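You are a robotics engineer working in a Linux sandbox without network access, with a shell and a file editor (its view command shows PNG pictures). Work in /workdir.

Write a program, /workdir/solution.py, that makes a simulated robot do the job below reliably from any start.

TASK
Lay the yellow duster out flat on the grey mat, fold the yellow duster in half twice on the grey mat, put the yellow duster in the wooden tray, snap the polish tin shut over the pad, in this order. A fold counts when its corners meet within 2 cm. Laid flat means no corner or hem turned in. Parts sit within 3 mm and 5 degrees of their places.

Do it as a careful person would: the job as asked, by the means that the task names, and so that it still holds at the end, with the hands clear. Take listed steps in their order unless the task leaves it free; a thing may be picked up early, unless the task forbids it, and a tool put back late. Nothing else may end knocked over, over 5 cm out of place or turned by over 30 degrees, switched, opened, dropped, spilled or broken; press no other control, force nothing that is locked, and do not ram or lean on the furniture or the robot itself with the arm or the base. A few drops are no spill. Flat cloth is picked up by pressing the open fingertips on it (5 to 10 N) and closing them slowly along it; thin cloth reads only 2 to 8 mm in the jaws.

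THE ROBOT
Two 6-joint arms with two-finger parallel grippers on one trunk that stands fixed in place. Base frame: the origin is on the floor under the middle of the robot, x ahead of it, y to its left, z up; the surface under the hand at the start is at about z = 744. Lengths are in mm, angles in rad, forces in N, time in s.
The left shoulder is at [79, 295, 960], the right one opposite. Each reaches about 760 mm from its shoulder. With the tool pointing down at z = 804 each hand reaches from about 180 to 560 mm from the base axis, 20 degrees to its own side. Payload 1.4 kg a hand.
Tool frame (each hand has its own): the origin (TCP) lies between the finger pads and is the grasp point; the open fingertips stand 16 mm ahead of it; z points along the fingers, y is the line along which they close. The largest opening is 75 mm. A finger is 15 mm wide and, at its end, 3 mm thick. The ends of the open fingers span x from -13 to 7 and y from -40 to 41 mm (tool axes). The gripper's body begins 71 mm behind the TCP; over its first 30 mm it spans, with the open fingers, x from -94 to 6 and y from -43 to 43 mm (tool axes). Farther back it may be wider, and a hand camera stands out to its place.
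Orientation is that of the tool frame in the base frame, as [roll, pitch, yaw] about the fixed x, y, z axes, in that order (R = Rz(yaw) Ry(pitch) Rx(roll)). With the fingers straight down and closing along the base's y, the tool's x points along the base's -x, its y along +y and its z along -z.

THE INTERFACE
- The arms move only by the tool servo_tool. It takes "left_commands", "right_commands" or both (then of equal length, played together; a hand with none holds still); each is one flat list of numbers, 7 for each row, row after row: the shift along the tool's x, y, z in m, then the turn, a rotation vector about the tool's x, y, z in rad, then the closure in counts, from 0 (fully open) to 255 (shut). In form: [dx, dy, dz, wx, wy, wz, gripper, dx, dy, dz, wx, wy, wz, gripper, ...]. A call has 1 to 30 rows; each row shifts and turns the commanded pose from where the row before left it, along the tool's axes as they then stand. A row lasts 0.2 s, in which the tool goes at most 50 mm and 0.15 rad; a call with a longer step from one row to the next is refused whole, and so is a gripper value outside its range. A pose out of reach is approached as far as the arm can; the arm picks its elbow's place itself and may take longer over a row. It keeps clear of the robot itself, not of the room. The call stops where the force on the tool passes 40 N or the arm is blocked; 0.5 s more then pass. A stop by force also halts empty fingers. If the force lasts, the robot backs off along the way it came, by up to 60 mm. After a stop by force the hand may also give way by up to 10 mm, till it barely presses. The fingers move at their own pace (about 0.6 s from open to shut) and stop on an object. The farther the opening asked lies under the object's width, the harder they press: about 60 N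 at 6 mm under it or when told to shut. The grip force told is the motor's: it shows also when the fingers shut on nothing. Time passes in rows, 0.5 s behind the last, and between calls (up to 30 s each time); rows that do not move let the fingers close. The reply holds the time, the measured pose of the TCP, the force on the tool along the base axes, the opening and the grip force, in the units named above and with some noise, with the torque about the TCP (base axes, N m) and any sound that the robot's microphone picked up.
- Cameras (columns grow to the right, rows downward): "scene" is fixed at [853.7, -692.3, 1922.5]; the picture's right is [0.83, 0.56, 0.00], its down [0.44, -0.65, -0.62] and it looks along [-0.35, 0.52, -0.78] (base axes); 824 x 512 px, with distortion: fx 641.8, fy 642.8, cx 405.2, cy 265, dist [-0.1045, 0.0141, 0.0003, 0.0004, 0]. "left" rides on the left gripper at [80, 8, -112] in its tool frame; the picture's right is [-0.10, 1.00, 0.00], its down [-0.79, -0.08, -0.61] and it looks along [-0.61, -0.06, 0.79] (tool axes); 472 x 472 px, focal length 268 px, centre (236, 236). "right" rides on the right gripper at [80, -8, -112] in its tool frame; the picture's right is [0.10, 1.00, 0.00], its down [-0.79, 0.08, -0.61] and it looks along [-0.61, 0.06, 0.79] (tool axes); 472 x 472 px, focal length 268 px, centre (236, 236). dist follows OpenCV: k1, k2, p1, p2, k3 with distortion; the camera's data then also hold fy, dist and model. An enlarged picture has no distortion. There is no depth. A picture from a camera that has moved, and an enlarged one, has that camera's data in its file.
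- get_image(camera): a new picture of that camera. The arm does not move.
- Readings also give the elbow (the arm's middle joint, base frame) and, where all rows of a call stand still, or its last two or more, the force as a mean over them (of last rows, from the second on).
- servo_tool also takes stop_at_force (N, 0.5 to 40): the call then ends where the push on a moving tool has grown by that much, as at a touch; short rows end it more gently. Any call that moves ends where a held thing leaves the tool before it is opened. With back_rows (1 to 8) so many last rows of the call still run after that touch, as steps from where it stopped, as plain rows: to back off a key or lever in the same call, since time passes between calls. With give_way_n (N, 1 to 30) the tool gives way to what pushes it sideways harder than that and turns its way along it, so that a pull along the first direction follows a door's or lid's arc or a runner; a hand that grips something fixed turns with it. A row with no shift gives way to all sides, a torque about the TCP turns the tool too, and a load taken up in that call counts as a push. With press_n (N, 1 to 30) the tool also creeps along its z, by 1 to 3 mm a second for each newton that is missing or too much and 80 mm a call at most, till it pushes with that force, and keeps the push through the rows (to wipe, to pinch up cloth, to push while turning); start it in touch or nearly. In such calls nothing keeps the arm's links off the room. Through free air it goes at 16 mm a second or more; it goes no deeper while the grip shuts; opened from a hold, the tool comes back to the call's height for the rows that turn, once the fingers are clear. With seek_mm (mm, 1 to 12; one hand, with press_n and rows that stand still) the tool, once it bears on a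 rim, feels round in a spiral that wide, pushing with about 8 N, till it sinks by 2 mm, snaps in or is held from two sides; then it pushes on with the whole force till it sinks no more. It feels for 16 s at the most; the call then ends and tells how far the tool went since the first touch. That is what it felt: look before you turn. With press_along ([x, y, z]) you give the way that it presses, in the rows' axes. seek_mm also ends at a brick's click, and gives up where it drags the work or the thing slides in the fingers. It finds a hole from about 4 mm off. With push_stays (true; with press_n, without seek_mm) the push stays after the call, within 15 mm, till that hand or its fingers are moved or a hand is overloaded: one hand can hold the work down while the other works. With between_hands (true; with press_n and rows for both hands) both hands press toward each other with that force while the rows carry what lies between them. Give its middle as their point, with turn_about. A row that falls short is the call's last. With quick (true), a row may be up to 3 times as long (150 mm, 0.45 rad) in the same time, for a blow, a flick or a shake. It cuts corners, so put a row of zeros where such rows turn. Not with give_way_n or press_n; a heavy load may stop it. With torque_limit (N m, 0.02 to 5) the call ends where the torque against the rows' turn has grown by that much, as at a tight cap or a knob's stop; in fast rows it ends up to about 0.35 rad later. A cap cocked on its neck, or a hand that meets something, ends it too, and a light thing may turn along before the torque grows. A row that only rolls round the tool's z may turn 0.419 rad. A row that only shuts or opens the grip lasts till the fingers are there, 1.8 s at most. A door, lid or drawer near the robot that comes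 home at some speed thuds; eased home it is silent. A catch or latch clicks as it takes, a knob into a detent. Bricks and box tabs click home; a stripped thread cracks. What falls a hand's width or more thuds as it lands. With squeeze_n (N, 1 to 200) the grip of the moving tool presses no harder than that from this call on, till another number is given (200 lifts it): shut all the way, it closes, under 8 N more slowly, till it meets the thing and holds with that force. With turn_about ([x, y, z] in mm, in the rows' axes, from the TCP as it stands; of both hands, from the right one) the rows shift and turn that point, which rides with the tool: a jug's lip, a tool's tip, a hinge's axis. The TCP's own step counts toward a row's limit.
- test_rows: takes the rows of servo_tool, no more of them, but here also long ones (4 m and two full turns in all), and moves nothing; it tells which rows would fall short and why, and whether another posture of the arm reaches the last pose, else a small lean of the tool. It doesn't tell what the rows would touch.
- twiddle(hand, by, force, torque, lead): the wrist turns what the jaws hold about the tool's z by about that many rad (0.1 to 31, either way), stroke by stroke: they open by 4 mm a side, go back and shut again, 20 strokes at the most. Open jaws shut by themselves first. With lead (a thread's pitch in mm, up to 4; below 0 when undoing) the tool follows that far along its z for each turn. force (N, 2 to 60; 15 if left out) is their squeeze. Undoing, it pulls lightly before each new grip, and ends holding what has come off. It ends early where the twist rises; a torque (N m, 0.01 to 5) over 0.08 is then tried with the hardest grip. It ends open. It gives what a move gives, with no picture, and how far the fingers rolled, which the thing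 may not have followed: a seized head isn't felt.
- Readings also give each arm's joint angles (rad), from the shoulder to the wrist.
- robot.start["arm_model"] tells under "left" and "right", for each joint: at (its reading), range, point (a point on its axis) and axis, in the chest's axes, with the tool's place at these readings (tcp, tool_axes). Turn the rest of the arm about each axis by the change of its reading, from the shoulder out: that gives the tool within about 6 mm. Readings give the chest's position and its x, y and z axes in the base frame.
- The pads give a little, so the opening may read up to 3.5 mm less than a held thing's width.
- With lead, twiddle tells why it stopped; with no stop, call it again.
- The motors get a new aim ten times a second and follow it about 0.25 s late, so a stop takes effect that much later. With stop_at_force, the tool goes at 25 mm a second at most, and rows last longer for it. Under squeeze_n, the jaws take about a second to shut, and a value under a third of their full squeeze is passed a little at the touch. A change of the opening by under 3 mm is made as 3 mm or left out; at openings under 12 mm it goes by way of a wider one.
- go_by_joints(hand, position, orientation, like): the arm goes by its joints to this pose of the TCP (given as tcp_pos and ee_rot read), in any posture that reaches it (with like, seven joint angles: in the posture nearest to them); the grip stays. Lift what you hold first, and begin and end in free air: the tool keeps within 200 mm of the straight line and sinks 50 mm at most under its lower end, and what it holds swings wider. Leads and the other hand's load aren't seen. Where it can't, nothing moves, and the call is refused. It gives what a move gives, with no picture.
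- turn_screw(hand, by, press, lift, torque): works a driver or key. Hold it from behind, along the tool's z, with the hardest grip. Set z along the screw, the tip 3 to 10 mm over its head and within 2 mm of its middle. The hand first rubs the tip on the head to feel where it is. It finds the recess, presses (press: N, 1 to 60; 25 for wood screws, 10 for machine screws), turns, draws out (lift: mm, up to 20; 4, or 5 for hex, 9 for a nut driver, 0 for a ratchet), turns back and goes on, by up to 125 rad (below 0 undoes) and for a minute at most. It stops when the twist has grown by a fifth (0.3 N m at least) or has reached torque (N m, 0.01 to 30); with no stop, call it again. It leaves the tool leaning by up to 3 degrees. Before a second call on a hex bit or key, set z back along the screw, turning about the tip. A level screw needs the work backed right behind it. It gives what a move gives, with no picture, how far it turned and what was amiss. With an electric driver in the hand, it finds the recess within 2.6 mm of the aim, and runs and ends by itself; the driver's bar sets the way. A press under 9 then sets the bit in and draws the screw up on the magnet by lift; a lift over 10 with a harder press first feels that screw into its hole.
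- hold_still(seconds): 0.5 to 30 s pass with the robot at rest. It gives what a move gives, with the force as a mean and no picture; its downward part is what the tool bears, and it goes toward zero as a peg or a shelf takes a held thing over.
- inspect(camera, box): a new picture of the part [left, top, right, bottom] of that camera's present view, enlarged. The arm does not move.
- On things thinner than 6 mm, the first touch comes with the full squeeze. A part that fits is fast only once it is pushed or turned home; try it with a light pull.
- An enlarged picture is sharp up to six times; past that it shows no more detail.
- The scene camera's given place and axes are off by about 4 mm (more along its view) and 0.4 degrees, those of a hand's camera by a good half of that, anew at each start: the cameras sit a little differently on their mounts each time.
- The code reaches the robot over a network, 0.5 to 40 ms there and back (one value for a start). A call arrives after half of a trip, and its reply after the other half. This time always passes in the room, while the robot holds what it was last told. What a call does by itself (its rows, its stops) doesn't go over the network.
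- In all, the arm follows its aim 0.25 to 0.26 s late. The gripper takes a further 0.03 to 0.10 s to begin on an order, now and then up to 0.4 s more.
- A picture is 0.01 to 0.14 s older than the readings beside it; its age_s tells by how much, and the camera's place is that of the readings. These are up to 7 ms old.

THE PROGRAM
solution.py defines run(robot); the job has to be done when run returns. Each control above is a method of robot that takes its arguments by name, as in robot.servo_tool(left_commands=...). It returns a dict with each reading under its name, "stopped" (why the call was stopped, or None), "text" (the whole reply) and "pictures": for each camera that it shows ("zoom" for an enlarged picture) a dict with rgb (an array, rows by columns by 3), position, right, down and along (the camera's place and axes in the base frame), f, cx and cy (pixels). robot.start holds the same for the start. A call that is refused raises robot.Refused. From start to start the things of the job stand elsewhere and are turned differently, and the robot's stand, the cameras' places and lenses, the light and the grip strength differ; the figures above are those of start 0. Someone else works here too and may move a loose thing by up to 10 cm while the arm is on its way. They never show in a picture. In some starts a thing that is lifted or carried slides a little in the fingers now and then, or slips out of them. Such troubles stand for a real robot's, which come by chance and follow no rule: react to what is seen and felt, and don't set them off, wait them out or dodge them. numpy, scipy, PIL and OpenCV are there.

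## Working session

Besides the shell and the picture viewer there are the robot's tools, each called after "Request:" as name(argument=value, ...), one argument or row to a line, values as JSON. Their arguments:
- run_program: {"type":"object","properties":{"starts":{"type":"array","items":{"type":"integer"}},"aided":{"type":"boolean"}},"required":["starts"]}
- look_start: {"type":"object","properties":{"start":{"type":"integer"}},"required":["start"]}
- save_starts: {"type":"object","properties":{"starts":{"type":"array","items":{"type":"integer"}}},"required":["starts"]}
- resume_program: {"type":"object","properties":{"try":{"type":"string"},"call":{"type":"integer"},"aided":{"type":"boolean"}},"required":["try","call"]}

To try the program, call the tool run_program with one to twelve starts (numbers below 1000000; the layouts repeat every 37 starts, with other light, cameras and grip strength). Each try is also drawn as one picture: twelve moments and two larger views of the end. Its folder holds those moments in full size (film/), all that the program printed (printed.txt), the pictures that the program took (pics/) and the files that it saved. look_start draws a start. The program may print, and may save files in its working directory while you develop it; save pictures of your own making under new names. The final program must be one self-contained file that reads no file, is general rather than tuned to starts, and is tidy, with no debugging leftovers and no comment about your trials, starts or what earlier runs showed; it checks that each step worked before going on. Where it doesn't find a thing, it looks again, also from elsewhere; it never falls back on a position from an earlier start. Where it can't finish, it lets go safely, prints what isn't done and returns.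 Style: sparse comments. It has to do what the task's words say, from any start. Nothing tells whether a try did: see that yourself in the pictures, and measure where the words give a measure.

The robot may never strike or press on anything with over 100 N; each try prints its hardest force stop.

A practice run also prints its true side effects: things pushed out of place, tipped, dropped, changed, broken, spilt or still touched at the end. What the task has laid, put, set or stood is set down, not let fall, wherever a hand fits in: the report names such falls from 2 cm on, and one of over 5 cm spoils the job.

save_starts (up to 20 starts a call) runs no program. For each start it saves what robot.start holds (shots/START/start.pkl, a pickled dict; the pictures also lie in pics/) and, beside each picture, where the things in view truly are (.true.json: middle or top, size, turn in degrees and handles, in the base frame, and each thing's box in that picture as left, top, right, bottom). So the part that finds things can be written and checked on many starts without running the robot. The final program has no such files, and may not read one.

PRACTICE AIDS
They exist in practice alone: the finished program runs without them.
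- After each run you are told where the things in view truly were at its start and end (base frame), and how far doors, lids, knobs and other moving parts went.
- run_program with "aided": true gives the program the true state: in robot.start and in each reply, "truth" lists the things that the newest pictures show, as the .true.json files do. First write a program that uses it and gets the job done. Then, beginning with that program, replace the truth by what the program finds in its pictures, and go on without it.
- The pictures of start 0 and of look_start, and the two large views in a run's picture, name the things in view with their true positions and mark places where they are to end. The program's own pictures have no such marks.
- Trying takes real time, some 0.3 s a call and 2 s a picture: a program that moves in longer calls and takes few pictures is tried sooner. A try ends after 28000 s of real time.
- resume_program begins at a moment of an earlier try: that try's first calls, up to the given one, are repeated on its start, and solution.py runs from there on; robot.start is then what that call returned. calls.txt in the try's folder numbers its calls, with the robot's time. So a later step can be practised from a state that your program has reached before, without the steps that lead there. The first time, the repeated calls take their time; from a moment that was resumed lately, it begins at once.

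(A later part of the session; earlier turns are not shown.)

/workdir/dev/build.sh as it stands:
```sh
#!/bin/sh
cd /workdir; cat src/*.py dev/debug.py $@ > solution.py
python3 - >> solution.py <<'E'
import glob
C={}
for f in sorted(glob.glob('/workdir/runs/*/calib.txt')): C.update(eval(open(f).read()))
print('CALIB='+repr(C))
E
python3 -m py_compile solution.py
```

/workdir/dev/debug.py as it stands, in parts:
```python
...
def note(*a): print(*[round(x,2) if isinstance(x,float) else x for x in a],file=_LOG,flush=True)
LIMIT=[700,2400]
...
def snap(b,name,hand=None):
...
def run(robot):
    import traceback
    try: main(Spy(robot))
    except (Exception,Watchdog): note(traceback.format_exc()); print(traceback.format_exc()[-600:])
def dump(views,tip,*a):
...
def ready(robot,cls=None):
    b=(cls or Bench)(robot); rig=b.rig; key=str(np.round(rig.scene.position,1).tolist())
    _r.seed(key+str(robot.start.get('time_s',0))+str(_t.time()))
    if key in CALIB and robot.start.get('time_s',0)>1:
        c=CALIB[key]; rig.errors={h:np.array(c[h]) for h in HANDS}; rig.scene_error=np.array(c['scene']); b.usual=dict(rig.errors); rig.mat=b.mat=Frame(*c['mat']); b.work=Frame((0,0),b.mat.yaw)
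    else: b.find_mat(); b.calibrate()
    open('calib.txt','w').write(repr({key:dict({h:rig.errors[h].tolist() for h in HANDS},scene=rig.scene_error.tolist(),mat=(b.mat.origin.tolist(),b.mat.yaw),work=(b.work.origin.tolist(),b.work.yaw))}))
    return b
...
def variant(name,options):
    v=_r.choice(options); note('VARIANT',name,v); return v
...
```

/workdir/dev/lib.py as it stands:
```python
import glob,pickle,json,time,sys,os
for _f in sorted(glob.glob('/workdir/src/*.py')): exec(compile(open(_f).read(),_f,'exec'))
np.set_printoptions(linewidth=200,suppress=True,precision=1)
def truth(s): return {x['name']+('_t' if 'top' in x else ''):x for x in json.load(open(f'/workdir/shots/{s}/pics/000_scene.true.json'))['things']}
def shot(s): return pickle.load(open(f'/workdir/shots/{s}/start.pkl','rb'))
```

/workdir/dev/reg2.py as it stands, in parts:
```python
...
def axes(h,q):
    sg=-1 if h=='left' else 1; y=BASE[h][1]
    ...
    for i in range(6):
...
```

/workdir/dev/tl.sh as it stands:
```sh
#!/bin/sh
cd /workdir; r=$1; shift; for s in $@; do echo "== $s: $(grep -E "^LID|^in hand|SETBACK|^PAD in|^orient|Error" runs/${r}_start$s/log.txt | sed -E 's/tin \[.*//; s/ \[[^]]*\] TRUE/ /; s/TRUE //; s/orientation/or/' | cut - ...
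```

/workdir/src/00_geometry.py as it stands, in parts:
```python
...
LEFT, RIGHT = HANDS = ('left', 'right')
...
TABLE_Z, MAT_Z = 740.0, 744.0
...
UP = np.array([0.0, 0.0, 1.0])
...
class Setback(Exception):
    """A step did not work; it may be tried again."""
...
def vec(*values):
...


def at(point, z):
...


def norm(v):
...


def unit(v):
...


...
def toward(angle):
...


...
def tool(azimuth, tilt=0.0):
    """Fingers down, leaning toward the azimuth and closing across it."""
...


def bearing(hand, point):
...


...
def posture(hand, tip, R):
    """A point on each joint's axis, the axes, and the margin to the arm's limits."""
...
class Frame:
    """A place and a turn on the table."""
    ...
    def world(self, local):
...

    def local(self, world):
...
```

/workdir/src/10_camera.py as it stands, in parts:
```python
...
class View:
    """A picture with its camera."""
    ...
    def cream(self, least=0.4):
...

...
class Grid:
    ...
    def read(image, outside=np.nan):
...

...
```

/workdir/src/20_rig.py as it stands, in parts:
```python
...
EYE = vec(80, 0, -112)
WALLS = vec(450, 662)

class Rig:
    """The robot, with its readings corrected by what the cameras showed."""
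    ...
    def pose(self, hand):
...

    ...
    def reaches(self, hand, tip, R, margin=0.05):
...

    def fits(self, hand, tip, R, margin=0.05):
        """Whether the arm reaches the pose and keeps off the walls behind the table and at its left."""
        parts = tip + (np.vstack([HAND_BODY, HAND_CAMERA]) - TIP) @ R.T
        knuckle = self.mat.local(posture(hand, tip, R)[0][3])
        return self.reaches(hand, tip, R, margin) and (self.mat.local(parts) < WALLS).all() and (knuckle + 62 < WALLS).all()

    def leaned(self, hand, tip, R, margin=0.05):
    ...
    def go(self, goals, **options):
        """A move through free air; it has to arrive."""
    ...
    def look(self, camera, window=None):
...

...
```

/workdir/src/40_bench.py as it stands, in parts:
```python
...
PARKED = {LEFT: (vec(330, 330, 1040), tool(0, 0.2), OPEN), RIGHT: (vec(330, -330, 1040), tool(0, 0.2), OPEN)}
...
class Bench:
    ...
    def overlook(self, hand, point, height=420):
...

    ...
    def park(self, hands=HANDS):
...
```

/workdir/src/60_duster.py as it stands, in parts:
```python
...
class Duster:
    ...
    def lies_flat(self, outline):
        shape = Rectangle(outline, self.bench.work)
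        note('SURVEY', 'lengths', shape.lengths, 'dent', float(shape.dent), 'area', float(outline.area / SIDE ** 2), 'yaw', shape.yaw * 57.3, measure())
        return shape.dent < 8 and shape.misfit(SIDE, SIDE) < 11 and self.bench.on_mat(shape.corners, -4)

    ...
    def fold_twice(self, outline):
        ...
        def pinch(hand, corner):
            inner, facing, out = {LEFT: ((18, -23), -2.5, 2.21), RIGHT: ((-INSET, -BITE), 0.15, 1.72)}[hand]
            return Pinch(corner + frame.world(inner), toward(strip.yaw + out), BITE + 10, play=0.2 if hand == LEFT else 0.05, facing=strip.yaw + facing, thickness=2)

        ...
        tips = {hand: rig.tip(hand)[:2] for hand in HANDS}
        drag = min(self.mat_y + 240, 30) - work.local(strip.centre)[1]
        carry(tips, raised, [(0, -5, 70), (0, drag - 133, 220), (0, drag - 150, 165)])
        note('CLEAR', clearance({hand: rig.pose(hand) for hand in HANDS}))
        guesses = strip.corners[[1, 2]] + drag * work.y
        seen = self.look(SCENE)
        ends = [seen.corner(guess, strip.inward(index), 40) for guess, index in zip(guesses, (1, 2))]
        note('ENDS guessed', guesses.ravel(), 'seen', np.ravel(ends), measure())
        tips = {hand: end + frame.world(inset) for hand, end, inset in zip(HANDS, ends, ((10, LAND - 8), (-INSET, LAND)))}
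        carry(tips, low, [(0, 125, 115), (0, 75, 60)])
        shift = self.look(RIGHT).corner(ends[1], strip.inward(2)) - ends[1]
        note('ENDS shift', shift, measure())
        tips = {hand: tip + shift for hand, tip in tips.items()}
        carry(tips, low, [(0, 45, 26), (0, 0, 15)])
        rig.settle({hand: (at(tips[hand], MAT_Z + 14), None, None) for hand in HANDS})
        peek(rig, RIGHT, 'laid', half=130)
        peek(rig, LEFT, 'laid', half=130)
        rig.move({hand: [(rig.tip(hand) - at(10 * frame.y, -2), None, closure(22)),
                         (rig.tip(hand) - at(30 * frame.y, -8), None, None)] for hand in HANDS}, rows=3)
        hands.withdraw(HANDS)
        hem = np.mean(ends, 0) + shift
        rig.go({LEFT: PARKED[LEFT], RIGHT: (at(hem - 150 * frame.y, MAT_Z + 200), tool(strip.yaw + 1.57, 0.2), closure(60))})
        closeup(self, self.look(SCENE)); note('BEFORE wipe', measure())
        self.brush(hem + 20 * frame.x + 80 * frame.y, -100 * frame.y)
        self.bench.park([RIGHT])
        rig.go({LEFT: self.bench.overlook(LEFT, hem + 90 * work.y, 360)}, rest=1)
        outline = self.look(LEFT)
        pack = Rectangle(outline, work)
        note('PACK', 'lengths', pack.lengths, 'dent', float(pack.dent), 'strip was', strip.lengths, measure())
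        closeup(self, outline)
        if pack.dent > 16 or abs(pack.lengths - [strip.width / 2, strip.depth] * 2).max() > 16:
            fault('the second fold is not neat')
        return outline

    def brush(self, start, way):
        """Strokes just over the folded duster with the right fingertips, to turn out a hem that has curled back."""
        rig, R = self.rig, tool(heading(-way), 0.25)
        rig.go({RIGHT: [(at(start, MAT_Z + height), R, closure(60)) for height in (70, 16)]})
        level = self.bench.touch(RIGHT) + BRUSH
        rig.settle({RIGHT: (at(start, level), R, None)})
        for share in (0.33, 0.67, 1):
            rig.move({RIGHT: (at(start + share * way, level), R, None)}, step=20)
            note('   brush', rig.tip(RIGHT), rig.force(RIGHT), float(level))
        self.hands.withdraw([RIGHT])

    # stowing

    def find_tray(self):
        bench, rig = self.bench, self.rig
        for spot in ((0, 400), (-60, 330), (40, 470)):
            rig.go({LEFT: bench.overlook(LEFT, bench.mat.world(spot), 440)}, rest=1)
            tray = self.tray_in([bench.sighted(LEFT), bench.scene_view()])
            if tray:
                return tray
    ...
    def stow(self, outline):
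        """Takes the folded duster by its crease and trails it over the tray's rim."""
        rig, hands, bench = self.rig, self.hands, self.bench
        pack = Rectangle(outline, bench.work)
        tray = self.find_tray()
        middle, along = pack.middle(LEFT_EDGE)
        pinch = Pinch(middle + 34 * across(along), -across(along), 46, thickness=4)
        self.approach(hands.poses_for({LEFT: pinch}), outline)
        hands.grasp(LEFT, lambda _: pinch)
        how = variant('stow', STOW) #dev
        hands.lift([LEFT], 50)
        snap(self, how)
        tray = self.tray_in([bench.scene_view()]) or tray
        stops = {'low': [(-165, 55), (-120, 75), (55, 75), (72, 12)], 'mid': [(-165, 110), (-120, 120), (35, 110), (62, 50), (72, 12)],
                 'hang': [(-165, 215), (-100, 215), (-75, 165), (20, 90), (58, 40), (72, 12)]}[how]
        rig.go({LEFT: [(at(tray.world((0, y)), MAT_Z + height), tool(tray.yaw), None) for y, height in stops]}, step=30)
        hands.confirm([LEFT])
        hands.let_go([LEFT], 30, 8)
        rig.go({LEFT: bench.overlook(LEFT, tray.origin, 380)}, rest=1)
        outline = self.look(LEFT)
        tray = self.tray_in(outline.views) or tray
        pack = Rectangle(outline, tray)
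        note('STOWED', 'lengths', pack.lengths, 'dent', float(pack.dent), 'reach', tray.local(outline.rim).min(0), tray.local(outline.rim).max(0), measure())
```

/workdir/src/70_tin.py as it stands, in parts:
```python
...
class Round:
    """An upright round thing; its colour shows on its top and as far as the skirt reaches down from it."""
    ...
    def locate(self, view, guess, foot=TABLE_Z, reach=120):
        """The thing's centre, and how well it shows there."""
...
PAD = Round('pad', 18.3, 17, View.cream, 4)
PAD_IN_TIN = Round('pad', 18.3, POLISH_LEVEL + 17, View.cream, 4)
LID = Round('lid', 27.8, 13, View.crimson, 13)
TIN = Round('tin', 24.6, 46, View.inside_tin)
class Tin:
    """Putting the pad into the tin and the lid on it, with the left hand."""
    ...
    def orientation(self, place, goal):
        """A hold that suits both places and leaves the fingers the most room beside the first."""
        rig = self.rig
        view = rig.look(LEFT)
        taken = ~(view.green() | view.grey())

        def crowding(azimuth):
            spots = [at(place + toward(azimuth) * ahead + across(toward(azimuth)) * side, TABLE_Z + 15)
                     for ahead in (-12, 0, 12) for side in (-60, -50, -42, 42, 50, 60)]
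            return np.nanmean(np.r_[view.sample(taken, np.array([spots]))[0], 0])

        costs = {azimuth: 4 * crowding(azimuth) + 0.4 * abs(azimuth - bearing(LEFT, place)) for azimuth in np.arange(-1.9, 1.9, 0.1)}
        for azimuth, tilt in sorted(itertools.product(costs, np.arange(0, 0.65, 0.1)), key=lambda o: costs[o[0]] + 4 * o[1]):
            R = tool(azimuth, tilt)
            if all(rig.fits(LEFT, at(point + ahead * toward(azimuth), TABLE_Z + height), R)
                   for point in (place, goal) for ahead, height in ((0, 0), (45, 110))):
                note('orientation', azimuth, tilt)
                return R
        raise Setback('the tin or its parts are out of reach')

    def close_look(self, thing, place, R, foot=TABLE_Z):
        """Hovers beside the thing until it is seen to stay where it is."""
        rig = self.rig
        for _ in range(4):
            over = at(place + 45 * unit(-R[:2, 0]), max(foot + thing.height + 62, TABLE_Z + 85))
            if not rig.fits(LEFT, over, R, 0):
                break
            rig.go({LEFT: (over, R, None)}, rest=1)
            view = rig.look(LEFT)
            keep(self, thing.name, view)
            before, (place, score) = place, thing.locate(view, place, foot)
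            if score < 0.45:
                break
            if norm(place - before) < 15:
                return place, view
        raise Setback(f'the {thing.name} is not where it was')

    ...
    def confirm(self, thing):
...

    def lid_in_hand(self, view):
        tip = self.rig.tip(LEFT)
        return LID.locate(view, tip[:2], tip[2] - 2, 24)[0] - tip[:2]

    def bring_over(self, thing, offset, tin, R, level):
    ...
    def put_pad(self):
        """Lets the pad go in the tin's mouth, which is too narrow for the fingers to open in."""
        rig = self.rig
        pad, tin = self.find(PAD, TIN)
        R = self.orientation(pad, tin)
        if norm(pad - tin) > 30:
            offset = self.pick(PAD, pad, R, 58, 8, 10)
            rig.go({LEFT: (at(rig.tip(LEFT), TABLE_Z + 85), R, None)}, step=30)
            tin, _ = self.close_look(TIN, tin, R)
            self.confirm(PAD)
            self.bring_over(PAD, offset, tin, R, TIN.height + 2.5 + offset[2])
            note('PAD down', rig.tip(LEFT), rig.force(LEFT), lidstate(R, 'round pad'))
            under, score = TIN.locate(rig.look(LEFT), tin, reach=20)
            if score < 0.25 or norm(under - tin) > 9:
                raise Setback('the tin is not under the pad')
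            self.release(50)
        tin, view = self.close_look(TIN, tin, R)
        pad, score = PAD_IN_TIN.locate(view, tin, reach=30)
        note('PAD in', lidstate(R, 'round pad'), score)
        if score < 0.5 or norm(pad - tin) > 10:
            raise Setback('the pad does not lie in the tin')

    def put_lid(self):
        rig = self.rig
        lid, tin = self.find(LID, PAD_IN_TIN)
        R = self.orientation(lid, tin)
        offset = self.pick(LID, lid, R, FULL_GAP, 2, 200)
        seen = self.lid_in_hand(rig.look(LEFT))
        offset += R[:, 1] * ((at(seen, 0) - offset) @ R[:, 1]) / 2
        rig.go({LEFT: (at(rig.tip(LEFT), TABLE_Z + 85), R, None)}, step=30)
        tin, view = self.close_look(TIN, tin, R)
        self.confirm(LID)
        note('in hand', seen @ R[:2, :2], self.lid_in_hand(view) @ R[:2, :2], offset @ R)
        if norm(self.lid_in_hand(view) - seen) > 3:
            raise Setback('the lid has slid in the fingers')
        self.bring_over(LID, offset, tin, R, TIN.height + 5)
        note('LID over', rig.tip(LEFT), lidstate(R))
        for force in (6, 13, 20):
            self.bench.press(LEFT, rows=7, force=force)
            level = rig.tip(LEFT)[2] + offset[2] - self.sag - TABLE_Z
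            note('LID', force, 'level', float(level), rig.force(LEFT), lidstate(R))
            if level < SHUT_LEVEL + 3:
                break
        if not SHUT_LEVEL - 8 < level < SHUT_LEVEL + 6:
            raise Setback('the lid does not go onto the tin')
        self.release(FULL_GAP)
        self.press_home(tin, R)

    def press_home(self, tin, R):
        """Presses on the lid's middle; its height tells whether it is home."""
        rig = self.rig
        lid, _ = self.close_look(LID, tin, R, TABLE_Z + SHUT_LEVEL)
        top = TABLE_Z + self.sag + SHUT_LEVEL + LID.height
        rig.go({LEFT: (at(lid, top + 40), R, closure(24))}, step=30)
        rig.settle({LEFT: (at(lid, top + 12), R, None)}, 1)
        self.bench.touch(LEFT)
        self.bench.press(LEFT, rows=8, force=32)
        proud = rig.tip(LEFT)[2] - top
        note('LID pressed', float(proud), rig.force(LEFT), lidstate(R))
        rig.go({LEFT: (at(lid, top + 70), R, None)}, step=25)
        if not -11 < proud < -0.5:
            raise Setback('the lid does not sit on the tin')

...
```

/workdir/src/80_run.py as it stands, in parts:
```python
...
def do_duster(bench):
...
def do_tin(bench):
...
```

Request:
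run_program(
  starts=[8,9,10,28,29,22,35,27],
  aided=true,
)

```text
start 8: the program ran to its end; ended at 69 s after 72 calls; force stops 0; side effects: wax lid is still touched; picture: runs/044_start8/film.png
truly, at the start (base frame, mm): yellow duster middle [458.0, -72.0, 766.0], its own corners [[419.0, -52.0, 745.0], [382.0, -151.0, 748.0], [459.0, -92.0, 799.0], [537.0, 19.0, 745.0]], 27% lying open; grey mat top [545.0, -175.0, 744.0], turned -90.0 degrees; wooden tray top [560.0, 220.0, 746.0], turned -90.0 degrees; polish tin middle [370.0, 214.0, 763.0], turned 77.0 degrees; round pad middle [386.0, 133.0, 748.0], turned 56.0 degrees; polish tin lid middle [383.0, 332.0, 746.0], turned -104.0 degrees; wooden tray middle [560.0, 220.0, 755.0], turned -90.0 degrees
truly, at the end (base frame, mm): yellow duster middle [458.0, -72.0, 766.0], its own corners [[419.0, -52.0, 745.0], [382.0, -151.0, 748.0], [459.0, -92.0, 799.0], [537.0, 19.0, 745.0]], 27% lying open; grey mat top [545.0, -175.0, 744.0], turned -90.0 degrees; wooden tray top [560.0, 220.0, 746.0], turned -90.0 degrees; polish tin middle [369.0, 215.0, 763.0], turned 77.0 degrees; polish tin lid middle [369.0, 215.0, 782.0], turned -104.0 degrees; wooden tray middle [560.0, 220.0, 755.0], turned -90.0 degrees; left chest side middle [545.0, -555.0, 813.0], turned -90.0 degrees; chest cover board middle [395.0, -615.0, 757.0], turned -90.0 degrees; chest partition middle [545.0, -615.0, 796.0], turned -90.0 degrees
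ervo_tool(
                 ~~~~~~~~~~~~~~~~~~~~~^
        **{hand + '_commands': batch[:, i].ravel().tolist() for i, hand in enumerate(goals)}, **options)
        ^^^^^^^^^^^^^^^^^^^^^^^^^^^^^^^^^^^^^^^^^^^^^^^^^^^^^^^^^^^^^^^^^^^^^^^^^^^^^^^^^^^^^^^^^^^^^^^^
  File "solution.py", line 1608, in call
    t=_t.time(); r=f(**k); _S['n']+=1
                   ~^^^^^
           ~~~~~~~~~~~~^^
Refused: 32 is not a number from 1 to 30

start 9: the program ran to its end; ended at 86 s after 91 calls; force stops 0; side effects: wax lid is still touched; picture: runs/044_start9/film.png
truly, at the start (base frame, mm): yellow duster middle [345.0, 156.0, 768.0], its own corners [[300.0, 179.0, 745.0], [281.0, 69.0, 748.0], [360.0, 161.0, 791.0], [415.0, 282.0, 756.0]], 23% lying open; grey mat top [495.0, -75.0, 744.0], turned -90.0 degrees; wooden tray top [510.0, 320.0, 746.0], turned -90.0 degrees; polish tin middle [328.0, 301.0, 763.0], turned -25.0 degrees; round pad middle [285.0, 220.0, 748.0], turned -46.0 degrees; polish tin lid middle [327.0, 412.0, 746.0], turned -157.0 degrees; wooden tray middle [510.0, 320.0, 755.0], turned -90.0 degrees
truly, at the end (base frame, mm): yellow duster middle [344.0, 157.0, 764.0], its own corners [[304.0, 179.0, 745.0], [278.0, 71.0, 748.0], [360.0, 163.0, 785.0], [415.0, 282.0, 750.0]], 25% lying open; grey mat top [495.0, -75.0, 744.0], turned -90.0 degrees; wooden tray top [510.0, 320.0, 746.0], turned -90.0 degrees; polish tin lid middle [328.0, 301.0, 781.0], turned -168.0 degrees; wooden tray middle [510.0, 320.0, 755.0], turned -90.0 degrees; left chest side middle [495.0, -455.0, 813.0], turned -90.0 degrees; chest cover board middle [345.0, -515.0, 757.0], turned -90.0 degrees; chest partition middle [495.0, -515.0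, 796.0], turned -90.0 degrees; right chest side middle [495.0, -575.0, 813.0], turned -90.0 degrees; board holder middle [520.0, -515.0, 751.0], turned -90.0 degrees; chest backboard middle [576.0, -515.0, 789.0], turned -90.0 degrees
ervo_tool(
                 ~~~~~~~~~~~~~~~~~~~~~^
        **{hand + '_commands': batch[:, i].ravel().tolist() for i, hand in enumerate(goals)}, **options)
        ^^^^^^^^^^^^^^^^^^^^^^^^^^^^^^^^^^^^^^^^^^^^^^^^^^^^^^^^^^^^^^^^^^^^^^^^^^^^^^^^^^^^^^^^^^^^^^^^
  File "solution.py", line 1608, in call
    t=_t.time(); r=f(**k); _S['n']+=1
                   ~^^^^^
           ~~~~~~~~~~~~^^
Refused: 32 is not a number from 1 to 30

start 10: the program ran to its end; ended at 59 s after 58 calls; force stops 0; side effects: none; picture: runs/044_start10/film.png
truly, at the start (base frame, mm): yellow duster middle [326.0, -26.0, 766.0], its own corners [[289.0, 23.0, 745.0], [215.0, -69.0, 748.0], [345.0, -32.0, 761.0], [451.0, 49.0, 750.0]], 28% lying open; grey mat top [445.0, -225.0, 744.0], turned -90.0 degrees; wooden tray top [460.0, 170.0, 746.0], turned -90.0 degrees; polish tin middle [265.0, 192.0, 763.0], turned 65.0 degrees; round pad middle [234.0, 77.0, 748.0], turned -95.0 degrees; polish tin lid middle [264.0, 343.0, 746.0], turned 173.0 degrees; wooden tray middle [460.0, 170.0, 755.0], turned -90.0 degrees
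truly, at the end (base frame, mm): yellow duster middle [325.0, -26.0, 766.0], its own corners [[289.0, 23.0, 745.0], [215.0, -69.0, 748.0], [345.0, -32.0, 761.0], [451.0, 49.0, 750.0]], 28% lying open; grey mat top [445.0, -225.0, 744.0], turned -90.0 degrees; wooden tray top [460.0, 170.0, 746.0], turned -90.0 degrees; polish tin middle [265.0, 192.0, 763.0], turned 65.0 degrees; round pad middle [265.0, 189.0, 774.0], turned -90.0 degrees; polish tin lid middle [264.0, 343.0, 746.0], turned 173.0 degrees; wooden tray middle [460.0, 170.0, 755.0], turned -90.0 degrees; left chest side middle [445.0, -605.0, 813.0], turned -90.0 degrees
ll last):
  File "solution.py", line 1652, in run
    try: main(Spy(robot))
         ~~~~^^^^^^^^^^^^
  File "solution.py", line 1708, in main
    do_tin(b)
    ~~~~~~^^^
  File "solution.py", line 1593, in do_tin
    tried(4, tin.put_lid, tin.give_back)
    ~~~~~^^^^^^^^^^^^^^^^^^^^^^^^^^^^^^^
  File "solution.py", line 1572, in tried
    return step()
  File "solution.py", line 1514, in put_lid
    R = self.orientation(lid, tin)
  File "solution.py", line 1432, in orientation
    raise Setback('the tin or its parts are out of reach')
<run_path>.Setback: the tin or its parts are out of reach

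start 28: the program ran to its end; ended at 69 s after 69 calls; force stops 0; side effects: none; picture: runs/044_start28/film.png
truly, at the start (base frame, mm): yellow duster middle [377.0, 22.0, 766.0], its own corners [[358.0, 66.0, 752.0], [271.0, 9.0, 749.0], [381.0, 7.0, 787.0], [506.0, 78.0, 752.0]], 27% lying open; grey mat top [332.0, -226.0, 744.0], turned -135.0 degrees; wooden tray top [622.0, 42.0, 746.0], turned -135.0 degrees; polish tin middle [516.0, 236.0, 763.0], turned 16.0 degrees; round pad middle [445.0, 126.0, 748.0], turned 138.0 degrees; polish tin lid middle [625.0, 327.0, 746.0], turned 105.0 degrees
truly, at the end (base frame, mm): yellow duster middle [377.0, 22.0, 765.0], its own corners [[358.0, 66.0, 752.0], [271.0, 9.0, 749.0], [382.0, 7.0, 784.0], [510.0, 75.0, 755.0]], 28% lying open; grey mat top [332.0, -226.0, 744.0], turned -135.0 degrees; wooden tray top [622.0, 42.0, 746.0], turned -135.0 degrees; polish tin middle [517.0, 235.0, 763.0], turned 16.0 degrees; round pad middle [519.0, 231.0, 774.0], turned 150.0 degrees; polish tin lid middle [625.0, 327.0, 746.0], turned 105.0 degrees; left chest side middle [64.0, -495.0, 813.0], turned -135.0 degrees; chest partition middle [21.0, -537.0, 796.0], turned -135.0 degrees
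ll last):
  File "solution.py", line 1652, in run
    try: main(Spy(robot))
         ~~~~^^^^^^^^^^^^
  File "solution.py", line 1708, in main
    do_tin(b)
    ~~~~~~^^^
  File "solution.py", line 1593, in do_tin
    tried(4, tin.put_lid, tin.give_back)
    ~~~~~^^^^^^^^^^^^^^^^^^^^^^^^^^^^^^^
  File "solution.py", line 1572, in tried
    return step()
  File "solution.py", line 1514, in put_lid
    R = self.orientation(lid, tin)
  File "solution.py", line 1432, in orientation
    raise Setback('the tin or its parts are out of reach')
<run_path>.Setback: the tin or its parts are out of reach

start 29: the program ran to its end; ended at 78 s after 78 calls; force stops 0; side effects: wax lid is still touched; picture: runs/044_start29/film.png
truly, at the start (base frame, mm): yellow duster middle [370.0, 11.0, 767.0], its own corners [[338.0, 49.0, 747.0], [275.0, -32.0, 756.0], [410.0, 2.0, 800.0], [467.0, 106.0, 745.0]], 23% lying open; grey mat top [445.0, -125.0, 744.0], turned -90.0 degrees; wooden tray top [460.0, 270.0, 746.0], turned -90.0 degrees; polish tin middle [266.0, 242.0, 763.0], turned 109.0 degrees; round pad middle [274.0, 166.0, 748.0], turned 174.0 degrees; polish tin lid middle [275.0, 406.0, 746.0], turned 97.0 degrees; wooden tray middle [460.0, 270.0, 755.0], turned -90.0 degrees
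truly, at the end (base frame, mm): yellow duster middle [370.0, 11.0, 767.0], its own corners [[338.0, 49.0, 747.0], [275.0, -32.0, 756.0], [410.0, 2.0, 800.0], [467.0, 106.0, 745.0]], 23% lying open; grey mat top [445.0, -125.0, 744.0], turned -90.0 degrees; wooden tray top [460.0, 270.0, 746.0], turned -90.0 degrees; polish tin middle [266.0, 242.0, 763.0], turned 109.0 degrees; polish tin lid middle [266.0, 242.0, 782.0], turned 95.0 degrees; wooden tray middle [460.0, 270.0, 755.0], turned -90.0 degrees; left chest side middle [445.0, -505.0, 813.0], turned -90.0 degrees; chest partition middle [445.0, -565.0, 796.0], turned -90.0 degrees; chest cover board middle [295.0, -565.0, 757.0], turned -90.0 degrees; right chest side middle [445.0, -625.0, 813.0], turned -90.0 degrees; chest backboard middle [527.0, -565.0, 789.0], turned -90.0 degrees; board holder middle [470.0, -565.0, 751.0], turned -90.0 degrees
ervo_tool(
                 ~~~~~~~~~~~~~~~~~~~~~^
        **{hand + '_commands': batch[:, i].ravel().tolist() for i, hand in enumerate(goals)}, **options)
        ^^^^^^^^^^^^^^^^^^^^^^^^^^^^^^^^^^^^^^^^^^^^^^^^^^^^^^^^^^^^^^^^^^^^^^^^^^^^^^^^^^^^^^^^^^^^^^^^
  File "solution.py", line 1608, in call
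    t=_t.time(); r=f(**k); _S['n']+=1
                   ~^^^^^
           ~~~~~~~~~~~~^^
Refused: 32 is not a number from 1 to 30

start 22: the program ran to its end; ended at 74 s after 77 calls; force stops 0; side effects: wax lid is still touched; picture: runs/044_start22/film.png
truly, at the start (base frame, mm): yellow duster middle [405.0, 46.0, 766.0], its own corners [[365.0, 88.0, 745.0], [310.0, -8.0, 748.0], [454.0, 45.0, 778.0], [524.0, 104.0, 745.0]], 25% lying open; grey mat top [495.0, -75.0, 744.0], turned -90.0 degrees; wooden tray top [510.0, 320.0, 746.0], turned -90.0 degrees; polish tin middle [299.0, 344.0, 763.0], turned -150.0 degrees; round pad middle [328.0, 240.0, 748.0], turned -9.0 degrees; polish tin lid middle [304.0, 447.0, 746.0], turned -121.0 degrees; wooden tray middle [510.0, 320.0, 755.0], turned -90.0 degrees
truly, at the end (base frame, mm): yellow duster middle [405.0, 46.0, 766.0], its own corners [[365.0, 88.0, 745.0], [310.0, -8.0, 748.0], [454.0, 45.0, 778.0], [524.0, 104.0, 745.0]], 25% lying open; grey mat top [495.0, -75.0, 744.0], turned -90.0 degrees; wooden tray top [510.0, 320.0, 746.0], turned -90.0 degrees; polish tin middle [298.0, 345.0, 763.0], turned -149.0 degrees; polish tin lid middle [298.0, 345.0, 781.0], turned -121.0 degrees; wooden tray middle [510.0, 320.0, 755.0], turned -90.0 degrees; left chest side middle [495.0, -455.0, 813.0], turned -90.0 degrees; chest cover board middle [345.0, -515.0, 757.0], turned -90.0 degrees; chest partition middle [495.0, -515.0, 796.0], turned -90.0 degrees; right chest side middle [495.0, -575.0, 813.0], turned -90.0 degrees; board holder middle [520.0, -515.0, 751.0], turned -90.0 degrees; chest backboard middle [576.0, -515.0, 789.0], turned -90.0 degrees
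ervo_tool(
                 ~~~~~~~~~~~~~~~~~~~~~^
        **{hand + '_commands': batch[:, i].ravel().tolist() for i, hand in enumerate(goals)}, **options)
        ^^^^^^^^^^^^^^^^^^^^^^^^^^^^^^^^^^^^^^^^^^^^^^^^^^^^^^^^^^^^^^^^^^^^^^^^^^^^^^^^^^^^^^^^^^^^^^^^
  File "solution.py", line 1608, in call
    t=_t.time(); r=f(**k); _S['n']+=1
                   ~^^^^^
           ~~~~~~~~~~~~^^
Refused: 32 is not a number from 1 to 30

start 35: the program ran to its end; ended at 73 s after 77 calls; force stops 0; side effects: wax lid is still touched; picture: runs/044_start35/film.png
truly, at the start (base frame, mm): yellow duster middle [512.0, -47.0, 767.0], its own corners [[479.0, -2.0, 745.0], [406.0, -87.0, 749.0], [560.0, -45.0, 784.0], [619.0, 17.0, 746.0]], 23% lying open; grey mat top [595.0, -225.0, 744.0], turned -90.0 degrees; wooden tray top [610.0, 170.0, 746.0], turned -90.0 degrees; polish tin middle [403.0, 157.0, 763.0], turned 84.0 degrees; round pad middle [416.0, 68.0, 748.0], turned 43.0 degrees; polish tin lid middle [439.0, 306.0, 746.0], turned 75.0 degrees; wooden tray middle [610.0, 170.0, 755.0], turned -90.0 degrees
truly, at the end (base frame, mm): yellow duster middle [512.0, -48.0, 767.0], its own corners [[479.0, -2.0, 745.0], [406.0, -87.0, 749.0], [560.0, -45.0, 784.0], [619.0, 17.0, 746.0]], 23% lying open; grey mat top [595.0, -225.0, 744.0], turned -90.0 degrees; wooden tray top [610.0, 170.0, 746.0], turned -90.0 degrees; polish tin middle [404.0, 158.0, 763.0], turned 84.0 degrees; polish tin lid middle [404.0, 158.0, 782.0], turned 76.0 degrees; wooden tray middle [610.0, 170.0, 755.0], turned -90.0 degrees
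ervo_tool(
                 ~~~~~~~~~~~~~~~~~~~~~^
        **{hand + '_commands': batch[:, i].ravel().tolist() for i, hand in enumerate(goals)}, **options)
        ^^^^^^^^^^^^^^^^^^^^^^^^^^^^^^^^^^^^^^^^^^^^^^^^^^^^^^^^^^^^^^^^^^^^^^^^^^^^^^^^^^^^^^^^^^^^^^^^
  File "solution.py", line 1608, in call
    t=_t.time(); r=f(**k); _S['n']+=1
                   ~^^^^^
           ~~~~~~~~~~~~^^
Refused: 32 is not a number from 1 to 30

start 27: the program ran to its end; ended at 71 s after 74 calls; force stops 0; side effects: wax lid is still touched; picture: runs/044_start27/film.png
truly, at the start (base frame, mm): yellow duster middle [491.0, -70.0, 765.0], its own corners [[443.0, -51.0, 746.0], [408.0, -148.0, 748.0], [528.0, -60.0, 760.0], [566.0, 27.0, 745.0]], 27% lying open; grey mat top [545.0, -225.0, 744.0], turned -90.0 degrees; wooden tray top [560.0, 170.0, 746.0], turned -90.0 degrees; polish tin middle [378.0, 215.0, 763.0], turned 150.0 degrees; round pad middle [345.0, 128.0, 748.0], turned -161.0 degrees; polish tin lid middle [431.0, 349.0, 746.0], turned 171.0 degrees; wooden tray middle [560.0, 170.0, 755.0], turned -90.0 degrees
truly, at the end (base frame, mm): yellow duster middle [491.0, -70.0, 765.0], its own corners [[443.0, -51.0, 746.0], [408.0, -148.0, 748.0], [528.0, -60.0, 760.0], [566.0, 27.0, 745.0]], 27% lying open; grey mat top [545.0, -225.0, 744.0], turned -90.0 degrees; wooden tray top [560.0, 170.0, 746.0], turned -90.0 degrees; polish tin middle [377.0, 215.0, 763.0], turned 150.0 degrees; polish tin lid middle [377.0, 215.0, 782.0], turned 172.0 degrees; wooden tray middle [560.0, 170.0, 755.0], turned -90.0 degrees; left chest side middle [545.0, -605.0, 813.0], turned -90.0 degrees
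ervo_tool(
                 ~~~~~~~~~~~~~~~~~~~~~^
        **{hand + '_commands': batch[:, i].ravel().tolist() for i, hand in enumerate(goals)}, **options)
        ^^^^^^^^^^^^^^^^^^^^^^^^^^^^^^^^^^^^^^^^^^^^^^^^^^^^^^^^^^^^^^^^^^^^^^^^^^^^^^^^^^^^^^^^^^^^^^^^
  File "solution.py", line 1608, in call
    t=_t.time(); r=f(**k); _S['n']+=1
                   ~^^^^^
           ~~~~~~~~~~~~^^
Refused: 32 is not a number from 1 to 30
```

```bash
cd /workdir; dev/tl.sh 044 8 9 10 28 29 22 35 27
```

```text
== 8: or -0.6 0.0|PAD in off [-1.4, -0.3] z 774.0 tilt 0 |or -0.5 0.0|in hand [-0.6 -1.1] [-0.3 -1. ] [ 0.1 -0.4  1.2]|LID over  off [-0.9, 0.5] z 797.0 tilt 0 |LID 6 level 35.76  off [0.0, 0.0] z 782.0 tilt 0 |
== 9: or -0.6 0.0|PAD in off [-1.7, 1.1] z 774.0 tilt 0 |or 0.4 0.0|SETBACK the lid is not in the fingers|or 0.5 0.0|in hand [1.8 0.4] [0.6 2. ] [1.3 0.6 1.8]|LID over  off [0.0, 0.0] z 798.0 tilt 1 |LID 6 level 39.68  off [0.0, 0.0] z 787.0 tilt 1 |LID 13 level 32.53  off [-0.9, -0.5] z 781.0 tilt 1 |
== 10: or -1.3 0.0|PAD in off [-2.9, -0.8] z 774.0 tilt 0 |SETBACK the tin or its parts are out of reach|SETBACK the tin or its parts are out of reach|SETBACK the tin or its parts are out of reach|SETBACK the tin or its parts are out of reach|
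== 28: or -1.3 0.0|PAD in off [-4.4, 0.9] z 774.0 tilt 0 |SETBACK the tin or its parts are out of reach|SETBACK the tin or its parts are out of reach|SETBACK the tin or its parts are out of reach|SETBACK the tin or its parts are out of reach|
== 29: or -1.0 0.0|PAD in off [-4.7, -1.9] z 774.0 tilt 0 |or -1.0 0.0|in hand [0. 0.] [ 0.5 -1.2] [1.8 0.6 2.4]|LID over  off [2.5, -2.0] z 797.0 tilt 1 |LID 6 level 45.72  off [1.9, -1.1] z 792.0 tilt 0 |LID 13 level 44.82  off [1.9, -1.1] z 792.0 tilt 1 |LID 20 level 35.91  off [0.8, 0.5] z 784.0 tilt 7 |
== 22: or -0.5 0.0|PAD in off [-2.3, -2.2] z 774.0 tilt 0 |or 0.5 0.0|in hand [-2.6 -0.5] [-2.  -0.5] [-0.4  0.3  0.9]|LID over  off [0.9, 0.5] z 797.0 tilt 0 |LID 6 level 40.16  off [0.4, 1.4] z 787.0 tilt 0 |LID 13 level 33.95  off [0.0, 0.0] z 781.0 tilt 0 |
== 35: or -1.0 0.0|PAD in off [-0.4, -5.0] z 774.0 tilt 0 |or 0.0 0.0|in hand [-2.  -2.5] [-1.2 -1.5] [ 0.1 -1.3  1.1]|LID over  off [2.0, 1.0] z 796.0 tilt 1 |LID 6 level 35.24  off [0.0, 0.0] z 782.0 tilt 0 |
== 27: or -0.5 0.0|PAD in off [1.2, -4.1] z 774.0 tilt 0 |or -0.3 0.0|in hand [-1.5 -4. ] [-0.7 -4. ] [-0.2 -1.9  0.9]|LID over  off [1.0, -0.3] z 797.0 tilt 0 |LID 6 level 35.8  off [0.0, 0.0] z 782.0 tilt 1 |
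```

```bash
cd /workdir; for f in runs/043_start*/log.txt runs/044_start*/log.txt; do echo "$(echo $f | cut -c6-17) $(grep -E '^held pad|^in hand pad|^PAD' $f | sed -E 's/tin \[.*//; s/down \[[^]]*\] \[[^]]*\]/down/; s/TRUE //' | tr '\n' '|')"; done
```

```text
043_start0/l held pad 30.9 depth 9.55|in hand pad True seen [ 1.4 -3.2] picked [0.2 0.4]|PAD down off [-2.1, 2.2] z 788.0 tilt 1 |PAD in off [-1.4, 2.8] z 774.0 tilt 0 |
043_start1/l held pad 30.4 depth 9.48|in hand pad True seen [-1.  -4.5] picked [ 0.4 -0.3]|PAD down off [1.0, 2.0] z 785.0 tilt 1 |PAD in off [1.0, 1.0] z 774.0 tilt 0 |
043_start10/ held pad 28.6 depth 8.48|in hand pad True seen [-0.8 -1. ] picked [-0.   0.3]|PAD down off [-1.2, 0.7] z 788.0 tilt 1 |PAD in off [-1.2, 0.7] z 774.0 tilt 0 |
043_start16/ held pad 30.3 depth 8.89|in hand pad True seen [-2.2 -3. ] picked [ 0.2 -0.8]|PAD down off [-2.6, 1.8] z 785.0 tilt 2 |PAD in off [-2.9, 0.9] z 774.0 tilt 0 |
043_start19/ held pad 30.9 depth 10.33|in hand pad True seen [-3.9 -3.9] picked [1.7 0.5]|PAD down off [0.5, 2.2] z 788.0 tilt 0 |PAD in off [0.5, 2.2] z 774.0 tilt 0 |
043_start23/ held pad 30.7 depth 9.04|in hand pad True seen [ 2.4 -3.1] picked [0.1 0.6]|PAD down off [-3.0, 2.0] z 788.0 tilt 0 |PAD in off [-4.5, 0.3] z 774.0 tilt 0 |
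043_start3/l held pad 28.2 depth 8.59|in hand pad True seen [-1.7 -2.5] picked [ 0.8 -0.2]|PAD down off [1.1, 1.7] z 785.0 tilt 1 |PAD in off [1.1, 1.7] z 774.0 tilt 0 |
043_start4/l held pad 30.9 depth 8.69|in hand pad True seen [-0.5 -2.3] picked [0.8 0.8]|PAD down off [-1.0, 2.0] z 787.0 tilt 1 |PAD in off [-0.0, 2.0] z 774.0 tilt 0 |
043_start8/l held pad 31.3 depth 8.69|in hand pad True seen [ 1.2 -1.4] picked [ 0.5 -0.1]|PAD down off [-0.8, 0.6] z 789.0 tilt 0 |PAD in off [-0.8, 0.6] z 774.0 tilt 0 |
043_start9/l held pad 29.0 depth 8.72|in hand pad True seen [3.7 0.2] picked [ 0.2 -0.9]|PAD down off [-1.4, -0.3] z 789.0 tilt 1 |PAD in off [-1.4, -0.3] z 774.0 tilt 0 |
044_start10/ held pad 28.3 [-0.7  0.7 -8.1]|PAD down off [-3.9, -1.1] z 790.0 tilt 0 |PAD in off [-2.9, -0.8] z 774.0 tilt 0 |
044_start22/ held pad 29.0 [-0.3  0.7 -8.9]|PAD down off [-2.3, -2.2] z 787.0 tilt 1 |PAD in off [-2.3, -2.2] z 774.0 tilt 0 |
044_start27/ held pad 29.8 [-0.1  0.3 -9.4]|PAD down off [1.2, -4.1] z 784.0 tilt 0 |PAD in off [1.2, -4.1] z 774.0 tilt 0 |
044_start28/ held pad 30.8 [-0.2 -0.  -8.8]|PAD down off [-4.4, 0.9] z 790.0 tilt 1 |PAD in off [-4.4, 0.9] z 774.0 tilt 0 |
044_start29/ held pad 28.6 [ 0.4  0.7 -9.9]|PAD down off [-4.7, -1.9] z 785.0 tilt 0 |PAD in off [-4.7, -1.9] z 774.0 tilt 0 |
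044_start35/ held pad 30.7 [-0.4  0.6 -9.8]|PAD down off [-0.1, -3.6] z 787.0 tilt 1 |PAD in off [-0.4, -5.0] z 774.0 tilt 0 |
044_start8/l held pad 29.3 [ -1.2  -0.1 -10. ]|PAD down off [-1.4, -0.3] z 788.0 tilt 0 |PAD in off [-1.4, -0.3] z 774.0 tilt 0 |
044_start9/l held pad 29.0 [-0.5  0.4 -8.7]|PAD down off [-1.7, 1.1] z 790.0 tilt 1 |PAD in off [-1.7, 1.1] z 774.0 tilt 0 |
```

```bash
cd /workdir; python3 - <<'E'
s=open('src/70_tin.py').read()
def rep(a,b):
    global s
    assert a in s,a
    s=s.replace(a,b)
rep("force=32","force=30")
rep("LID = Round(","HELD_PAD = Round('pad', 17.5, 17, lambda view: view.cream(-0.35), 15)\nLID = Round(")
rep('''        costs = {azimuth: 4 * crowding(azimuth) + 0.4 * abs(azimuth - bearing(LEFT, place)) for azimuth in np.arange(-1.9, 1.9, 0.1)}
        for azimuth, tilt in sorted(itertools.product(costs, np.arange(0, 0.65, 0.1)), key=lambda o: costs[o[0]] + 4 * o[1]):
            R = tool(azimuth, tilt)
            if all(rig.fits(LEFT, at(point + ahead * toward(azimuth), TABLE_Z + height), R)
                   for point in (place, goal) for ahead, height in ((0, 0), (45, 110))):
                note('orientation', azimuth, tilt)
                return R
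        raise Setback('the tin or its parts are out of reach')
''','''        costs = {azimuth: 4 * crowding(azimuth) + 0.4 * abs(azimuth - bearing(LEFT, place))
                 for azimuth in np.arange(-1.9, 1.9, 0.1)}
        options = itertools.product(costs, np.arange(-0.4, 0.75, 0.1), (0, 10))
        for azimuth, tilt, leeway in sorted(options, key=lambda o: costs[o[0]] + 4 * abs(o[1]) + o[2]):
            R = tool(azimuth, tilt)
            if all(rig.fits(LEFT, tip, R, leeway=leeway) for point in (place, goal)
                   for tip in (at(point, TABLE_Z), at(point, TABLE_Z + 85), self.beside(point, TABLE_Z + 108, R))):
                note('orientation', azimuth, tilt, leeway)
                return R
        raise Setback('the tin or its parts are out of reach')

    def beside(self, place, z, R):
        """Where the fingertips, and what they hold, do not hide the place from the hand's camera."""
        return at(place + unit(-R[:2, 0]) * max(45 - 100 * R[2, 0] * -1, 0), z)
'''.replace("45 - 100 * R[2, 0] * -1","45 + 100 * R[2, 0]"))
rep('''            over = at(place + 45 * unit(-R[:2, 0]), max(foot + thing.height + 62, TABLE_Z + 85))
            if not rig.fits(LEFT, over, R, 0):
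''','''            over = self.beside(place, max(foot + thing.height + 62, TABLE_Z + 85), R)
            if not rig.fits(LEFT, over, R, 0, 14):
''')
rep('''    def lid_in_hand(self, view):
        tip = self.rig.tip(LEFT)
        return LID.locate(view, tip[:2], tip[2] - 2, 24)[0] - tip[:2]
''','''    def in_hand(self, thing, offset, view):
        """How far the held thing is seen from the offset at which it was taken, in the tool's axes."""
        tip, R = self.rig.pose(LEFT)
        centre, score = thing.locate(view, (tip + offset)[:2], (tip + offset)[2], 24)
        return at(centre - (tip + offset)[:2], 0) @ R * (score > 0.25)
''')
rep('''            tin, _ = self.close_look(TIN, tin, R)
            self.confirm(PAD)
''','''            tin, view = self.close_look(TIN, tin, R)
            self.confirm(PAD)
            offset += at(R @ (self.in_hand(HELD_PAD, offset, view) / 2 - [1.3, 0, 0]), 0)
''')
rep('''        seen = self.lid_in_hand(rig.look(LEFT))
        offset += R[:, 1] * ((at(seen, 0) - offset) @ R[:, 1]) / 2
''','''        seen = self.in_hand(LID, offset, rig.look(LEFT))
''')
rep('''        note('in hand', seen @ R[:2, :2], self.lid_in_hand(view) @ R[:2, :2], offset @ R)
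        if norm(self.lid_in_hand(view) - seen) > 3:
            raise Setback('the lid has slid in the fingers')
''','''        note('in hand', seen, self.in_hand(LID, offset, view))
        if norm(self.in_hand(LID, offset, view) - seen) > 3.5:
            raise Setback('the lid has slid in the fingers')
        offset += at(R @ [0.6, seen[1] / 2, 0], 0)
''')
open('src/70_tin.py','w').write(s)
s=open('src/20_rig.py').read()
rep("WALLS = vec(450, 662)","WALLS = vec(450, 664)")
rep("def fits(self, hand, tip, R, margin=0.05):","def fits(self, hand, tip, R, margin=0.05, leeway=0):")
rep('''        knuckle = self.mat.local(posture(hand, tip, R)[0][3])
        return self.reaches(hand, tip, R, margin) and (self.mat.local(parts) < WALLS).all() and (knuckle + 62 < WALLS).all()
''','''        farthest = np.vstack([self.mat.local(parts), self.mat.local(posture(hand, tip, R)[0][3]) + 62])
        return (farthest < WALLS + leeway).all() and self.reaches(hand, tip, R, margin)
''')
open('src/20_rig.py','w').write(s)
s=open('dev/debug.py').read()
rep("print(traceback.format_exc()[-600:])","print(traceback.format_exc().strip().split('\\n')[-1])")
open('dev/debug.py','w').write(s)
E
cat > dev/t27.py <<'E'
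exec(open('/workdir/dev/lib.py').read()); note=print
print(tool(0,.3)[:,0], tool(0,.3)[2,0])
for s in range(37):
    T=truth(s); m=[v for k,v in T.items() if k.startswith('grey mat')][0]
    rig=Rig.__new__(Rig); rig.errors={h:np.zeros(15) for h in HANDS}; rig.mat=Frame((m.get('top') or m.get('centre'))[:2],np.radians(m['yaw']+90))
    t=Tin.__new__(Tin); t.rig=rig
    v=View(shot(s)['pictures']['scene']); v.green=lambda:np.ones(v.hidden.shape,bool); rig.look=lambda h:v
    try: P={k:np.array(T[k]['centre'][:2]) for k in ('round pad','polish tin','polish tin lid')}
    except KeyError: continue
    L=[]; note=lambda *a:L.append(np.round(a[1:],1).tolist())
    for k in ('round pad','polish tin lid'):
        try: t.orientation(P[k],P['polish tin'])
        except Setback: L.append('NONE')
    if any(l=='NONE' or abs(l[1])>.05 or l[2] for l in L): print(s,L,P['polish tin lid'])
E
python3 dev/t27.py
```

```text
[-1.   0.  -0.3] -0.29552020666133955
10 [[-1.3, -0.0, 0.0], [-0.6, -0.1, 0.0]] [264. 343.]
18 [[-0.6, -0.0, 0.0], [0.1, 0.1, 0.0]] [498. 349.]
20 [[-0.5, 0.2, 0.0], [-0.2, 0.2, 0.0]] [340. 243.]
28 [[-1.4, -0.0, 0.0], [0.6, 0.5, 0.0]] [625. 327.]
30 [[0.1, -0.0, 0.0], [-0.3, -0.1, 0.0]] [359. 424.]
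```

```bash
cd /workdir; python3 - <<'E'
s=open('src/60_duster.py').read()
def rep(a,b):
    global s
    assert a in s,a
    s=s.replace(a,b)
i=s.index("        rig.go({LEFT: PARKED[LEFT], RIGHT: (at(hem - 150"); j=s.index("        rig.go({LEFT: self.bench.overlook(LEFT, hem + 90")
s=s[:i]+"        self.bench.park([RIGHT])\n"+s[j:]
i=s.index("    def brush("); j=s.index("    # stowing")
s=s[:i]+s[j:]
rep("((-INSET, -BITE), 0.15, 1.72)","((-18, -31), 0.15, 1.72)")
rep("BITE + 10, play","41, play")
rep("((10, LAND - 8), (-INSET, LAND))","((10, 28), (-18, 36))")
rep("        how = variant('stow', STOW) #dev\n","")
rep("snap(self, how)","snap(self, 'stow')")
i=s.index("        stops = {'low'"); j=s.index("        rig.go({LEFT: [(at(tray.world((0, y))")
s=s[:i]+"        stops = [(-165, 55), (-120, 75), (55, 75), (72, 12)]\n"+s[j:]
rep("shape.dent < 8 and","shape.dent < 10 and")
open('src/60_duster.py','w').write(s)
E
cat > dev/x9.py <<'E'
ROUNDS,TIMES=10,1
def main(robot):
    LIMIT[:]=[1100,1900]
    b=ready(robot)
    try: do_duster(b)
    except Setback as e: note('GAVE UP',e); b.park()
    do_tin(b)
E
dev/build.sh dev/x9.py
```

```text
(no output)
```

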